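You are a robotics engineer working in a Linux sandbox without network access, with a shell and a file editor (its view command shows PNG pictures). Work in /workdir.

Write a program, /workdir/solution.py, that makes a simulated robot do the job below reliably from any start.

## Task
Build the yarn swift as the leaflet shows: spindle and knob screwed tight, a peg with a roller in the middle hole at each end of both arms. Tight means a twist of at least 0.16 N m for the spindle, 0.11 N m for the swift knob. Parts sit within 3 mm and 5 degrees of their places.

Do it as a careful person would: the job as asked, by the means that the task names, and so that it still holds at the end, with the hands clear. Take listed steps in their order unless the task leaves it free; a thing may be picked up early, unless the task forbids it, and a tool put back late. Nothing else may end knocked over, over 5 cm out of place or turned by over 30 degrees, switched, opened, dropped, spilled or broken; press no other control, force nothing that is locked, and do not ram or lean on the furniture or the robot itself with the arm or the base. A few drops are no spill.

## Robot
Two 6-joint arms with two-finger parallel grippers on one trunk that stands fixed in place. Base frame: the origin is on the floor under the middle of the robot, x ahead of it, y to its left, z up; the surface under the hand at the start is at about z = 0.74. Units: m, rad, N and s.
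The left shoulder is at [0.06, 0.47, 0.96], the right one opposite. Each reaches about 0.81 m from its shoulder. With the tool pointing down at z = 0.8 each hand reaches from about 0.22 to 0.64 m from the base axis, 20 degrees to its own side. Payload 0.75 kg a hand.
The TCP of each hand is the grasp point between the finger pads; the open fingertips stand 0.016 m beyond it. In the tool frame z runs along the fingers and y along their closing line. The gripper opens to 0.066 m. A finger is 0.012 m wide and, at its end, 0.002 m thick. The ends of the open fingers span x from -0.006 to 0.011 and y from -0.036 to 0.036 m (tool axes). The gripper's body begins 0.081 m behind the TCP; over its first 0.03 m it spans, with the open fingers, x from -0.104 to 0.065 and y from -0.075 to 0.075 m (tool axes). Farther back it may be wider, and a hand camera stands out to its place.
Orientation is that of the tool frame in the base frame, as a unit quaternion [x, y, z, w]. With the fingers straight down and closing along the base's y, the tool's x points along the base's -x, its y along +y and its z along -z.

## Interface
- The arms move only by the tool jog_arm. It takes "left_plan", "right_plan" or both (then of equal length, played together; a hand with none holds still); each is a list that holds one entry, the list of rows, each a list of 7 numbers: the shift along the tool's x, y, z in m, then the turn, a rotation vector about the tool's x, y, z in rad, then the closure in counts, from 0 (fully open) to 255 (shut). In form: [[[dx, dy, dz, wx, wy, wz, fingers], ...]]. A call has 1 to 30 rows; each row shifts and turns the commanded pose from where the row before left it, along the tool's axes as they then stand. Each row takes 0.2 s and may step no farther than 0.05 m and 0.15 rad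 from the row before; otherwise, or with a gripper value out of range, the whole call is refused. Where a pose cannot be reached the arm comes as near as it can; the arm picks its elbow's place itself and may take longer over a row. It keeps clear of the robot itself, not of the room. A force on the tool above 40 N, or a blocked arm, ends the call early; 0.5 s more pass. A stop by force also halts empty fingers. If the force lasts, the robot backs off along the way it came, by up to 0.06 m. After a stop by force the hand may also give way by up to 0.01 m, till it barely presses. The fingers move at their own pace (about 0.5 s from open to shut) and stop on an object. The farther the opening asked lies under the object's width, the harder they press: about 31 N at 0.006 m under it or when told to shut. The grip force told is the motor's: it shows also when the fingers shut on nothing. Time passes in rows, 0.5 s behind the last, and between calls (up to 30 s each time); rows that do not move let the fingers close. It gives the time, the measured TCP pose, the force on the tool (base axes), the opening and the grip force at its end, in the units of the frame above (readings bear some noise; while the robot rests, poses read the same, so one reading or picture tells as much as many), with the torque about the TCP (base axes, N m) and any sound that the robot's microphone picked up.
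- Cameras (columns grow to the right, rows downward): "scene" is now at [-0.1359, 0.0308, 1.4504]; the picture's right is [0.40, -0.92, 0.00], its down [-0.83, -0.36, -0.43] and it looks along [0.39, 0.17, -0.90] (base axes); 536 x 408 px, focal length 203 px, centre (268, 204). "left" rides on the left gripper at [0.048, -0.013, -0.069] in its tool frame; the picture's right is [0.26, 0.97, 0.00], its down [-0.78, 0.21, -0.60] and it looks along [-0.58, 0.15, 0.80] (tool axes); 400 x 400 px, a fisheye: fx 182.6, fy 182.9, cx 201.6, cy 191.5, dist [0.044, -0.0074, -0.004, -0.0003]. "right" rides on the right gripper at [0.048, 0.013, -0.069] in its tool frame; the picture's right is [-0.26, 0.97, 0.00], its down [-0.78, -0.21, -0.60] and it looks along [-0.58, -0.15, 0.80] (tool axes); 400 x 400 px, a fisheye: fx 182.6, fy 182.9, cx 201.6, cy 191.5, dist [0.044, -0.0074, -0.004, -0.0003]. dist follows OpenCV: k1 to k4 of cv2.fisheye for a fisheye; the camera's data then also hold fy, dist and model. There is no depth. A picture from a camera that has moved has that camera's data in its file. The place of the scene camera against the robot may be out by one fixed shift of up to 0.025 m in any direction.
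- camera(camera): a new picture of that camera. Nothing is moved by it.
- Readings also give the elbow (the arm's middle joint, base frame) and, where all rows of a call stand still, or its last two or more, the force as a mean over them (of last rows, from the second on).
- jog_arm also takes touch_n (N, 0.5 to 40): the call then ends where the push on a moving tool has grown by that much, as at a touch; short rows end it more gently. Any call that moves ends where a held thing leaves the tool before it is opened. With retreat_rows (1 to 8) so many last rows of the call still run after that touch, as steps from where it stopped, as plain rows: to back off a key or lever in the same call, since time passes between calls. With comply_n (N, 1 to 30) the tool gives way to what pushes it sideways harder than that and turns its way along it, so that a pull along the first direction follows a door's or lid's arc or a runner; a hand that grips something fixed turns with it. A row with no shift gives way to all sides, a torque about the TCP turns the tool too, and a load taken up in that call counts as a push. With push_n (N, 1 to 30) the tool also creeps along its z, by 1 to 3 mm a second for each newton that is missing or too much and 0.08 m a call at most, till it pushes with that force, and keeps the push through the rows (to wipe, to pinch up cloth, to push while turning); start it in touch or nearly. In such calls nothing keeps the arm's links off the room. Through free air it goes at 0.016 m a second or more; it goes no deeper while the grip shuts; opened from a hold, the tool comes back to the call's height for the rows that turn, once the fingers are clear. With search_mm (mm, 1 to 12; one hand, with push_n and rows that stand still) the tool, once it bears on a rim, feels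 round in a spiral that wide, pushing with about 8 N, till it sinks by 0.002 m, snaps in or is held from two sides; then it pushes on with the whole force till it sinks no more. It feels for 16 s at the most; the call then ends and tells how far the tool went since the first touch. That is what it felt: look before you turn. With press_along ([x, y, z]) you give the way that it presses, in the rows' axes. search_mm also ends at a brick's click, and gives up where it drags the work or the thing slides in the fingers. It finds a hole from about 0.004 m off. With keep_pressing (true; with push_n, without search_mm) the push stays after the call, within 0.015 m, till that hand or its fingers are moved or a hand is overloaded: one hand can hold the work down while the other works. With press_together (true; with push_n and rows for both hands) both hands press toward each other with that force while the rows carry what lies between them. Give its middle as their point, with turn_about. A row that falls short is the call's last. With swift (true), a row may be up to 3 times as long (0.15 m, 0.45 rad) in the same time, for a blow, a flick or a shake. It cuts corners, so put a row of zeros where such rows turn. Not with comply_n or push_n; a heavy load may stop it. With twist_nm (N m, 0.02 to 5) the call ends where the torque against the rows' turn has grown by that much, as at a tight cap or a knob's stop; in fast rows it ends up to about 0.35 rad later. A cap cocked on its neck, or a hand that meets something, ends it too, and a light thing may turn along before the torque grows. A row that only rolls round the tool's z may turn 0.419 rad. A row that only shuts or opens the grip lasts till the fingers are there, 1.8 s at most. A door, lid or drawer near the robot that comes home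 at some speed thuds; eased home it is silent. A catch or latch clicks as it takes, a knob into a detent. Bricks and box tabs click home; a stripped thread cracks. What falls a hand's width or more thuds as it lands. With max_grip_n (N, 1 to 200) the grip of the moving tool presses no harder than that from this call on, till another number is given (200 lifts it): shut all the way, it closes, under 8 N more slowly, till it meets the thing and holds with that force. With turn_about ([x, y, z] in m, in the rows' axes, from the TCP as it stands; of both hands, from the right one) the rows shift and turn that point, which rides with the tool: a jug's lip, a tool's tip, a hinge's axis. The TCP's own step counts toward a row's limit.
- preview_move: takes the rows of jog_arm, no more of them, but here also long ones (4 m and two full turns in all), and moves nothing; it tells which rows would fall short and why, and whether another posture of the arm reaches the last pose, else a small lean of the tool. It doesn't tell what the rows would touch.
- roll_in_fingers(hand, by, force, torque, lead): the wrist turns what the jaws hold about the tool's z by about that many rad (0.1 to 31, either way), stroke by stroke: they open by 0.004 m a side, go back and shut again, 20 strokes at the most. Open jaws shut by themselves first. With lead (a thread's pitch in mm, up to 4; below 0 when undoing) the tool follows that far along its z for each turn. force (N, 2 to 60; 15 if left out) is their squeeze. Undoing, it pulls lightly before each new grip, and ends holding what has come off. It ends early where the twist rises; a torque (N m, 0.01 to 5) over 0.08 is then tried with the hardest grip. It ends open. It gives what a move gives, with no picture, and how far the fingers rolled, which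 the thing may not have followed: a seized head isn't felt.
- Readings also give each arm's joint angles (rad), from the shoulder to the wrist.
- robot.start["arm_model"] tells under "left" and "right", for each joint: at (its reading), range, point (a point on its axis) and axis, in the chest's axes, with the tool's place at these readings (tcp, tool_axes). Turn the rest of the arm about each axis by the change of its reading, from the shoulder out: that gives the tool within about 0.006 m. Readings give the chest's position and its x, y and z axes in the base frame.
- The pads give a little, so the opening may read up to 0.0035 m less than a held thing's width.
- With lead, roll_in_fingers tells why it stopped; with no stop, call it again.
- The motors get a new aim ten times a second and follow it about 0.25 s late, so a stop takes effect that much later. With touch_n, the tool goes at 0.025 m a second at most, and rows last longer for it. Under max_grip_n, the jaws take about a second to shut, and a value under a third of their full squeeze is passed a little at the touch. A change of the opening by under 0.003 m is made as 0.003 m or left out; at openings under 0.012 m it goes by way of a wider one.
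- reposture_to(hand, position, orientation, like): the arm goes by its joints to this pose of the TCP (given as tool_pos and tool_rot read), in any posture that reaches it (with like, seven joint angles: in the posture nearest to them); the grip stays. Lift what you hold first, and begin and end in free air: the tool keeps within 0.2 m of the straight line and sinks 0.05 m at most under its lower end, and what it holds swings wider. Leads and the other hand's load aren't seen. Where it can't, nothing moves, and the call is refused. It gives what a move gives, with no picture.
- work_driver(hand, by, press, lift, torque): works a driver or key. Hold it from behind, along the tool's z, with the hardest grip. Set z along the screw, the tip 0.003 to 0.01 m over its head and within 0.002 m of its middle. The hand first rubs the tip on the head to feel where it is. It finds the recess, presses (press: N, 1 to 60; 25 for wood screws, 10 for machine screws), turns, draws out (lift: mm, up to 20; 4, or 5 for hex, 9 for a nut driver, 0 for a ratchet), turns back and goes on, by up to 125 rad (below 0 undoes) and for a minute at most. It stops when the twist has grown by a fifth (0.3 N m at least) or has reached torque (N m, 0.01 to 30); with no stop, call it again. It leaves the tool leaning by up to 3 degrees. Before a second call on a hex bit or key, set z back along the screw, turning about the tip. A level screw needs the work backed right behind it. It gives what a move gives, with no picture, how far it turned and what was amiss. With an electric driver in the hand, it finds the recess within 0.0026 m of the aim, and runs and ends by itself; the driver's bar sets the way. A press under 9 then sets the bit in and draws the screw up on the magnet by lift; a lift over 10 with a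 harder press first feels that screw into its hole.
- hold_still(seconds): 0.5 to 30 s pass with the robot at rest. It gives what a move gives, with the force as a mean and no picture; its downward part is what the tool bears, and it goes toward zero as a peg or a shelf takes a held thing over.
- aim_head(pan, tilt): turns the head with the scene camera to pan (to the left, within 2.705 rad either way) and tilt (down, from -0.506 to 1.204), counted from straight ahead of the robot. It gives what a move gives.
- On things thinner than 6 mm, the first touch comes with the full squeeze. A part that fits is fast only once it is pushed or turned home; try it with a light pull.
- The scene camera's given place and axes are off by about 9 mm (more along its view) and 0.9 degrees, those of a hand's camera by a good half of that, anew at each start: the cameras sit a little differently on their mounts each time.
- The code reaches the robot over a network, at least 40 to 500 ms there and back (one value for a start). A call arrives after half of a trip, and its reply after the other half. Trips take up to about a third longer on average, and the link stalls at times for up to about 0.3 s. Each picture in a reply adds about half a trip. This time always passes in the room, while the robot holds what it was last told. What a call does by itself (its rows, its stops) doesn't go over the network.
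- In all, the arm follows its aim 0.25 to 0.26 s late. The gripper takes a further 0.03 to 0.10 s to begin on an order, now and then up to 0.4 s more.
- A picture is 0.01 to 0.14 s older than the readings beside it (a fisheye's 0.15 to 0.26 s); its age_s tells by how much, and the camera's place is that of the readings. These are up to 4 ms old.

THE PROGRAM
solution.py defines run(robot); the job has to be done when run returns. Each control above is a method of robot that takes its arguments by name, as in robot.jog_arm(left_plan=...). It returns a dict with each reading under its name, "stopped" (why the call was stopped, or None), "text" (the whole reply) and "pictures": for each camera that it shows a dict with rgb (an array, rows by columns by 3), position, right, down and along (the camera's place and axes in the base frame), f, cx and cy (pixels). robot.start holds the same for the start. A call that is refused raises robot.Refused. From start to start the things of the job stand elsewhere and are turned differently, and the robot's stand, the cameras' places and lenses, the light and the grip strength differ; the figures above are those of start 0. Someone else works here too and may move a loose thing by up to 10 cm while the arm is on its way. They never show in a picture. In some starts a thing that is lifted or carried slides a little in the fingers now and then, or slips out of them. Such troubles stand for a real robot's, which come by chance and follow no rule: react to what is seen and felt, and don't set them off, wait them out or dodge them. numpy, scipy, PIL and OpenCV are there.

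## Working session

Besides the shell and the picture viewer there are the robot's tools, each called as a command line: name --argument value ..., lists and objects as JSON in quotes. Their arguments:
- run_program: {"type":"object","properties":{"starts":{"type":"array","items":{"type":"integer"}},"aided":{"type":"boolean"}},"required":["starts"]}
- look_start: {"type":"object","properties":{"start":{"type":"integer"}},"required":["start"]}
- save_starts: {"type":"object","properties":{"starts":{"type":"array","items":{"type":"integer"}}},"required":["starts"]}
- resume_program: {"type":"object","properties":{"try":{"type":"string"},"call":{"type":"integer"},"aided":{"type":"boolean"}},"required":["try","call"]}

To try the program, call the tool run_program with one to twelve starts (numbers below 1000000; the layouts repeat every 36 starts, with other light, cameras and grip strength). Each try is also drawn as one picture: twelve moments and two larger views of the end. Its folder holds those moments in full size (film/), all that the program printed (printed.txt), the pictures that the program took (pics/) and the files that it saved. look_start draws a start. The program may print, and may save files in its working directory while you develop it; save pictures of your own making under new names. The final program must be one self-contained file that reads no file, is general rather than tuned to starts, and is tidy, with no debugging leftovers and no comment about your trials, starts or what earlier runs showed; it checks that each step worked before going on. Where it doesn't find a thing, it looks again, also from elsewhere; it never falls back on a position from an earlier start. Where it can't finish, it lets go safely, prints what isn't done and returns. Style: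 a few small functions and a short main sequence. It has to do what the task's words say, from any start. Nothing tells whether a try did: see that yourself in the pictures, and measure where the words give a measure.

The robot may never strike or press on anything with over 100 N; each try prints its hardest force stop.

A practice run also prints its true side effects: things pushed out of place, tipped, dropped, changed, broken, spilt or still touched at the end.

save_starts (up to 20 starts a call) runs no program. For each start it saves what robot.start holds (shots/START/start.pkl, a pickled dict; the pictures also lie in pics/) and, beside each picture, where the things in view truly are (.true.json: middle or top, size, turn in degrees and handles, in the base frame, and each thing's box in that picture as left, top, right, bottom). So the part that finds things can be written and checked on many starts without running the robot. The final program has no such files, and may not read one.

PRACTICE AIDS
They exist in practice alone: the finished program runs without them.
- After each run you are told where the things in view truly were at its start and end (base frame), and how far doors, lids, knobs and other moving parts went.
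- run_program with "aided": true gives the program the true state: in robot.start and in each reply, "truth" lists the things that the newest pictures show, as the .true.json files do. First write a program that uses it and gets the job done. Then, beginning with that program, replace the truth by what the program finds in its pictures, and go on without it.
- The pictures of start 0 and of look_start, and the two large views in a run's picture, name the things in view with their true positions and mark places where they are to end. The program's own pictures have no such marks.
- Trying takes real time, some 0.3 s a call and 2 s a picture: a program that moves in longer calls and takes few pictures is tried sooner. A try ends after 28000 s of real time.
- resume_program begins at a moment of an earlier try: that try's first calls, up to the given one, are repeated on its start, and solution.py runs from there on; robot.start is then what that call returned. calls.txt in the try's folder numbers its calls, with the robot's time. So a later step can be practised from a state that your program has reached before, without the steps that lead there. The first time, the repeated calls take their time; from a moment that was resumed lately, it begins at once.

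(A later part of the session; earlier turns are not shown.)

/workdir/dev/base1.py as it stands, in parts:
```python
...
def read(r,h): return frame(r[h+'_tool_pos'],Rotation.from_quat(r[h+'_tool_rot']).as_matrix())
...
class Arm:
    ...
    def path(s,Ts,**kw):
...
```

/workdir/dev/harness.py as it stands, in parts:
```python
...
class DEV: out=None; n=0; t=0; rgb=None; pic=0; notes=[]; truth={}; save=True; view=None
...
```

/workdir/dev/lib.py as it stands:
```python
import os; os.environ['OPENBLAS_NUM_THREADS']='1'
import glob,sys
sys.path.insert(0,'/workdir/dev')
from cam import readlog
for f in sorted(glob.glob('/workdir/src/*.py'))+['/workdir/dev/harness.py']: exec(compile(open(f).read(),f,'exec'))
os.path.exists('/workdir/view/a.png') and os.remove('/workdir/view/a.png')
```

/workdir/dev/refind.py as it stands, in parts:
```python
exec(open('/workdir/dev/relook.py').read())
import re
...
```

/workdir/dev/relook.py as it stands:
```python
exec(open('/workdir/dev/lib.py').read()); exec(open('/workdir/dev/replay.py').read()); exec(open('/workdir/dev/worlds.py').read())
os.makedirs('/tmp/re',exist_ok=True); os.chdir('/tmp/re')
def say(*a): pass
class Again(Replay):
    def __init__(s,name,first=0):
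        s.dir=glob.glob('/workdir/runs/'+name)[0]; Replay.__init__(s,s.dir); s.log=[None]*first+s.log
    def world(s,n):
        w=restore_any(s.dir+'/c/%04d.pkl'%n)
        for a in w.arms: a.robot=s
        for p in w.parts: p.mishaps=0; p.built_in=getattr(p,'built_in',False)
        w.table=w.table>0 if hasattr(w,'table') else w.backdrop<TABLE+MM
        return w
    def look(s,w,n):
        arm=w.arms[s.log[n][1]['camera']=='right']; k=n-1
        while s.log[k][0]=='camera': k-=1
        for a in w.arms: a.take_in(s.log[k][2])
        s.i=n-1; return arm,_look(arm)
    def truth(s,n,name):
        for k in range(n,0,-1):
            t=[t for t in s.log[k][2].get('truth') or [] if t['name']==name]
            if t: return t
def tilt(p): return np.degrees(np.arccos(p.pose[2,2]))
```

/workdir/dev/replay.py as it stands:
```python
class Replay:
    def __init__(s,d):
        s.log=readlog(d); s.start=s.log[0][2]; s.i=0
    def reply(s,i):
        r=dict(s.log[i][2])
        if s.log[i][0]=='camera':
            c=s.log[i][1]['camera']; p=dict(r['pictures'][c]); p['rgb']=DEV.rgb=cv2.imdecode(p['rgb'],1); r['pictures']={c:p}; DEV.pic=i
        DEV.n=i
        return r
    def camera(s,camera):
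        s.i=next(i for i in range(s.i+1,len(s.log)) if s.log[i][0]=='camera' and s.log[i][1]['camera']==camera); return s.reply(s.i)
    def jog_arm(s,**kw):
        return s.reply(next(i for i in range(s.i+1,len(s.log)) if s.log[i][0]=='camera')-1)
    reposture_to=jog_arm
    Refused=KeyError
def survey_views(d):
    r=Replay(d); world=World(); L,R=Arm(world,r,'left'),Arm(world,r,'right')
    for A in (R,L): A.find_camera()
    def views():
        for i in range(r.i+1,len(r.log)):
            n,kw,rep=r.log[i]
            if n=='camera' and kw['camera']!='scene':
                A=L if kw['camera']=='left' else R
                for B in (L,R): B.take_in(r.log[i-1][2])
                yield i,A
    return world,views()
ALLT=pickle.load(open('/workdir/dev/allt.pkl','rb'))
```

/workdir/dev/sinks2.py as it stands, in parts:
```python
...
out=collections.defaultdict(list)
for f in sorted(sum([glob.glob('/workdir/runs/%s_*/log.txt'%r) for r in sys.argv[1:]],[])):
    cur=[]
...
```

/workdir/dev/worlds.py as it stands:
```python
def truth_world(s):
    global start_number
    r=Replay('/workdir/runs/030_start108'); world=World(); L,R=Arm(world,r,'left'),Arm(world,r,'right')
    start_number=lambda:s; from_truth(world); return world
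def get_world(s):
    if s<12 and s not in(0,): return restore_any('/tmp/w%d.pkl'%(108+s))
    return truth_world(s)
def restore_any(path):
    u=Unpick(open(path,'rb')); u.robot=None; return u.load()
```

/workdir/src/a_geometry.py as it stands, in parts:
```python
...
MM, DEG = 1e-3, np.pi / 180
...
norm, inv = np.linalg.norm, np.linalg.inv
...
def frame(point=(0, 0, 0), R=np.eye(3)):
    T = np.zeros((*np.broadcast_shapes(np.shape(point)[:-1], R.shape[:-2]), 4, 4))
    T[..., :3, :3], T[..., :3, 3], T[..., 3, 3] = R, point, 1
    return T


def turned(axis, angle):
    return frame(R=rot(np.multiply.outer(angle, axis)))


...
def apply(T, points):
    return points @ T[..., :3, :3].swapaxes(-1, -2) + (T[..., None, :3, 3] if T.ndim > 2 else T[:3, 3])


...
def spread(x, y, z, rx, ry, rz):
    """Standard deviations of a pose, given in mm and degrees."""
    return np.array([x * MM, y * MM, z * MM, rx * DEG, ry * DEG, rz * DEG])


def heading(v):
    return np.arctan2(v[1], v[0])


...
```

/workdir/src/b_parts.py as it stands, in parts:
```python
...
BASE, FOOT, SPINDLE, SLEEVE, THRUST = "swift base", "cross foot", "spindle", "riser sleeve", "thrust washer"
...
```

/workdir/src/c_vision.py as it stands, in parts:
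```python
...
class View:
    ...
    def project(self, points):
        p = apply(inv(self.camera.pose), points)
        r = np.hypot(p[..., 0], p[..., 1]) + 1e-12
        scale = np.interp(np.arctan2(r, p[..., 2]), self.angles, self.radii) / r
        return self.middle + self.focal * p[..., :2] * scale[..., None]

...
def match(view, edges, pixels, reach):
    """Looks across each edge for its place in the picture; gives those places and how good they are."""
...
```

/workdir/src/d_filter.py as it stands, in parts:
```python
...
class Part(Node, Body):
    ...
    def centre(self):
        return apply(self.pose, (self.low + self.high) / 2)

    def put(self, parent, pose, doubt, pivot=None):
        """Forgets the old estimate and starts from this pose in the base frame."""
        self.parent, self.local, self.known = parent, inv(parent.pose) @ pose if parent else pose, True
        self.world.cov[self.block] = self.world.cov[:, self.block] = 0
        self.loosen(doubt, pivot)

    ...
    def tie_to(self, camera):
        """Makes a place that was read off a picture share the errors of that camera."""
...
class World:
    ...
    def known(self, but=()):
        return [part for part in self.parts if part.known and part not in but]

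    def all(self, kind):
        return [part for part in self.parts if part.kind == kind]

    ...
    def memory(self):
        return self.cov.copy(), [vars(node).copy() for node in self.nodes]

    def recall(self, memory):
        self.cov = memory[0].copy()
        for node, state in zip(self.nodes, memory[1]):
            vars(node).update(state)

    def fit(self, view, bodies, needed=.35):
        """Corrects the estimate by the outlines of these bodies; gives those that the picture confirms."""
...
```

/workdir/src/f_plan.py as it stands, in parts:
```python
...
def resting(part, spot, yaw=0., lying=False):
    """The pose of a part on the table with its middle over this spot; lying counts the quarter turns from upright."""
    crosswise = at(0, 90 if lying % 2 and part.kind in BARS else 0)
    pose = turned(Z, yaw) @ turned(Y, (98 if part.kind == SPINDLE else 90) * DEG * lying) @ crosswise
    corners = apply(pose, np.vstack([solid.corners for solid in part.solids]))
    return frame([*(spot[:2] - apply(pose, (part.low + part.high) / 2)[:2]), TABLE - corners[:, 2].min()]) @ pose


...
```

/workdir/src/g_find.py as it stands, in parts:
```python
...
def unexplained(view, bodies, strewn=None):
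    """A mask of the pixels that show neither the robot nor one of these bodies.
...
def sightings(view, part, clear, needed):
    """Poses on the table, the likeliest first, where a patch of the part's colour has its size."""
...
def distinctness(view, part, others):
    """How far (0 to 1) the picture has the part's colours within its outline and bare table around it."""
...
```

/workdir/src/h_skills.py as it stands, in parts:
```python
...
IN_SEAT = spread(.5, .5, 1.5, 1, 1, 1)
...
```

```bash
cd /workdir && cat > /tmp/t7.py <<'E'
exec(open('/workdir/dev/relook.py').read())
DEV.save=False
A=Again('064_start1014'); ims=[]
for n in [n for n in range(24,83) if A.log[n][0]=='camera']:
    w=A.world(n-1); arm,_=A.look(w,n); view=arm.view; sp=w.all(SPINDLE)[0]
    if norm(view.camera.pose[:2,3]-(.5,.055))>.22: continue
    px=view.project(np.array([[.497,.06,.75]]))[0].round().astype(int)
    others=[o for o in w.known(but=[sp]) if not o.missing]
    poses=sightings(view,sp,unexplained(view,others),.1); sc=DEV.scores; o=[]
    mem=w.memory()
    for pose in poses+[resting(sp,np.array([.503,.052]),-56*DEG,True)]:
        sp.put(None,pose,spread(4,4,4,4,4,8)); sp.tie_to(view.camera); w.fit(view,[sp],.3); d=distinctness(view,sp,others)
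        o.append('%s h%.0f %.0f/%.2f %s'%((sp.centre[:2]/MM).round(),heading(sp.pose[:3,2])/DEG,sp.shown,sp.found,DEV.shares)); w.recall(mem)
    print(n,sc,[p.kind[:6] for p in w.parts if p.missing],'\n    ',*o[:1],o[-1])
    im=np.pad(view.image,((50,50),(50,50),(0,0)))[px[1]:px[1]+100,px[0]:px[0]+100]
    im=cv2.resize((im*150).clip(0,255).astype(np.uint8)[...,::-1],(300,300),interpolation=cv2.INTER_CUBIC); cv2.putText(im,str(n),(4,18),0,.6,(0,255,255),2); ims.append(im)
while len(ims)%5: ims.append(ims[0]*0)
cv2.imwrite('/workdir/view/cur.png',np.vstack([np.hstack(ims[i:i+5]) for i in range(0,len(ims),5)]))
E
python3 /tmp/t7.py
```

```text
29 [0.47, 0.46, 0.44] ['spindl', 'riser ', 'top wa', 'swift ', 'wooden', 'yarn r', 'peg bl', 'wooden', 'yarn r', 'wooden', 'yarn r', 'wooden', 'yarn r'] 
     [478.  47.] h75 33/0.08 [0.55, 0.36] [494.  41.] h-61 34/0.53 [0.92, 0.61]
31 [0.5, 0.49, 0.46] ['spindl', 'riser ', 'top wa', 'swift ', 'wooden', 'yarn r', 'peg bl', 'wooden', 'yarn r', 'wooden', 'yarn r', 'wooden', 'yarn r'] 
     [344.  -0.] h74 22/0.33 [0.53, 0.58] [491.  40.] h-66 30/0.49 [0.88, 0.65]
42 [0.03, 0.03, 0.03] ['spindl', 'yarn r', 'yarn r'] 
     [503.  52.] h-56 0/0.00 [0.97, 0.74] [503.  52.] h-56 0/0.00 [0.97, 0.74]
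48 [0.58, 0.52, 0.39] ['spindl', 'yarn r', 'yarn r'] 
     [506.  52.] h-41 21/0.80 [0.95, 0.95] [503.  50.] h-53 24/0.74 [0.93, 0.92]
59 [0.29, 0.28, 0.26] ['spindl'] 
     [505.  46.] h-47 28/0.86 [0.88, 0.94] [499.  46.] h-58 30/0.73 [0.9, 0.96]
61 [0.14, 0.11, 0.1] ['spindl'] 
     [506.  50.] h-51 20/0.46 [0.77, 0.62] [502.  48.] h-59 17/0.36 [0.83, 0.63]
77 [0.13, 0.13, 0.13] ['spindl'] 
     [721. 354.] h135 21/0.03 [0.83, 0.06] [503.  52.] h-56 0/0.00 [0.0, 1.0]Traceback (most recent call last):
  File "/tmp/t7.py", line 16, in <module>
    im=cv2.resize((im*150).clip(0,255).astype(np.uint8)[...,::-1],(300,300),interpolation=cv2.INTER_CUBIC); cv2.putText(im,str(n),(4,18),0,.6,(0,255,255),2); ims.append(im)
cv2.error: OpenCV(4.12.0) /io/opencv/modules/imgproc/src/resize.cpp:4208: error: (-215:Assertion failed) !ssize.empty() in function 'resize'
```

View /workdir/view/cur.png

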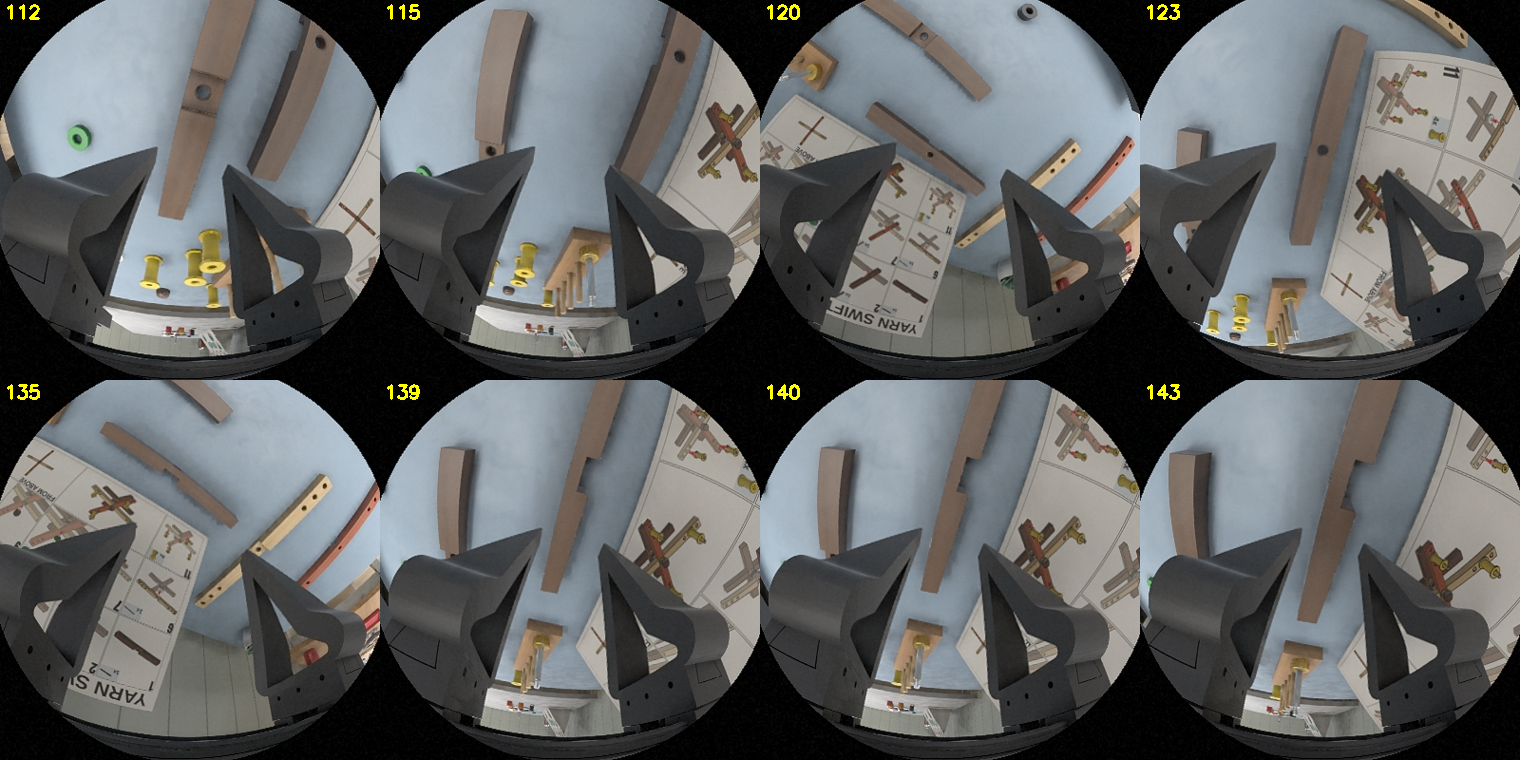

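```bash
cd /workdir && sed -n 194,204p src/c_vision.py; cat > /tmp/t8.py <<'E'
exec(open('/workdir/dev/relook.py').read())
import re
DEV.save=False; o=[]
for d in sorted(glob.glob('/workdir/runs/06[02]_*'))[int(sys.argv[1])::2]:
    A=Again(os.path.basename(d)); L=open(d+'/log.txt').read().split('\n')
    for l in L:
        m=re.match(r'\[(\d+) \d+\] route spindle ',l)
        if m and ' 1000.0 ' not in l:
            n=int(m.group(1))+1
            while A.log[n][0]!='camera': n+=1
            w=A.world(n-1); p=w.all(SPINDLE)[0]
            if p.parent: continue
            arm,_=A.look(w,n)
            if p.shown<40: continue
            r=[p.shown/100]; mem=w.memory()
            for rev in (0,1):
                for missing in (False,True):
                    w.recall(mem); p.missing=missing
                    if rev:
                        c=apply(p.pose,.026*Z); p.put(None,frame(c)@turned(Z,np.pi)@frame(-c)@p.pose,IN_SEAT*4)
                    w.fit(arm.view,[p]); r.append(p.found)
            o.append('%.1f: %.2f %.2f | %.2f %.2f'%tuple(r))
print(*o,sep=' ;  ')
E
(timeout 200 python3 /tmp/t8.py 0 & timeout 200 python3 /tmp/t8.py 1; wait)
```

```text
def share_found(body, edges, found):
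    """The share of a body's outline that was found. Of a loose one, each kind of edge must fit, more so if it is sought."""
    weight = edges["weight"] * edges["sure"] * ~edges["crease"]
    sorts = [edges["long"], ~edges["long"], edges["shiny"] & body.missing & (not body.parent)] * (not body.built_in)
    sorts = [weight * sort for sort in sorts if weight @ sort > 10] or [weight]
    shares = [sort @ (found * (1 + .5 * edges["shiny"])) / max(sort.sum(), 1e-6) for sort in sorts]
    return min(shares) if body.missing else np.sqrt(min(shares) * max(shares))


0.7: 0.79 0.77 | 0.67 0.59 ;  0.6: 0.19 0.11 | 0.11 0.21 ;  0.4: 0.03 0.07 | 0.67 0.24 ;  0.6: 0.85 0.85 | 0.77 0.78 ;  1.2: 0.90 0.90 | 0.61 0.62 ;  0.6: 0.93 0.93 | 0.91 0.91 ;  0.5: 0.78 0.78 | 0.90 0.90 ;  1.1: 0.67 0.67 | 0.50 0.32 ;  0.8: 1.00 1.00 | 0.58 0.11 ;  0.8: 0.86 0.86 | 0.78 0.80 ;  0.9: 0.76 0.76 | 0.40 0.28 ;  0.6: 0.87 0.87 | 0.79 0.80 ;  0.7: 0.96 0.96 | 0.47 0.04 ;  1.1: 0.81 0.81 | 0.76 0.43 ;  0.6: 0.90 0.90 | 0.67 0.58 ;  0.5: 0.76 0.76 | 0.78 0.75 ;  0.6: 0.03 0.02 | 0.28 0.10 ;  0.5: 0.82 0.82 | 0.72 0.69 ;  0.8: 0.90 0.90 | 0.73 0.72 ;  0.5: 0.83 0.83 | 0.73 0.70
0.4: 0.68 0.68 | 0.68 0.74 ;  0.5: 0.80 0.80 | 0.71 0.72 ;  0.6: 0.46 0.46 | 0.44 0.30 ;  0.5: 0.88 0.88 | 0.76 0.77 ;  0.5: 0.78 0.78 | 0.66 0.61 ;  1.0: 1.03 1.03 | 0.59 0.18 ;  0.6: 0.82 0.82 | 0.75 0.76 ;  0.6: 0.90 0.90 | 0.50 0.10 ;  1.1: 0.82 0.82 | 0.61 0.47 ;  0.6: 0.53 0.54 | 0.42 0.37 ;  0.7: 0.31 0.16 | 0.48 0.48 ;  0.7: 0.53 0.53 | 0.92 0.95 ;  1.1: 0.49 0.37 | 0.41 0.28 ;  1.1: 0.77 0.77 | 0.68 0.65 ;  1.1: 1.00 1.00 | 0.64 0.57 ;  1.1: 0.65 0.52 | 0.61 0.40 ;  1.0: 0.65 0.43 | 0.57 0.31 ;  1.0: 0.88 0.88 | 0.61 0.39 ;  0.9: 0.86 0.54 | 0.47 0.10 ;  0.8: 1.01 1.01 | 0.65 0.42 ;  0.7: 0.63 0.62 | 0.62 0.68 ;  0.5: 0.87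 0.87 | 0.71 0.73 ;  0.8: 0.90 0.90 | 0.47 0.21 ;  0.5: 0.78 0.78 | 0.64 0.66 ;  0.5: 0.85 0.85 | 0.73 0.74 ;  0.5: 0.84 0.84 | 0.75 0.76
```

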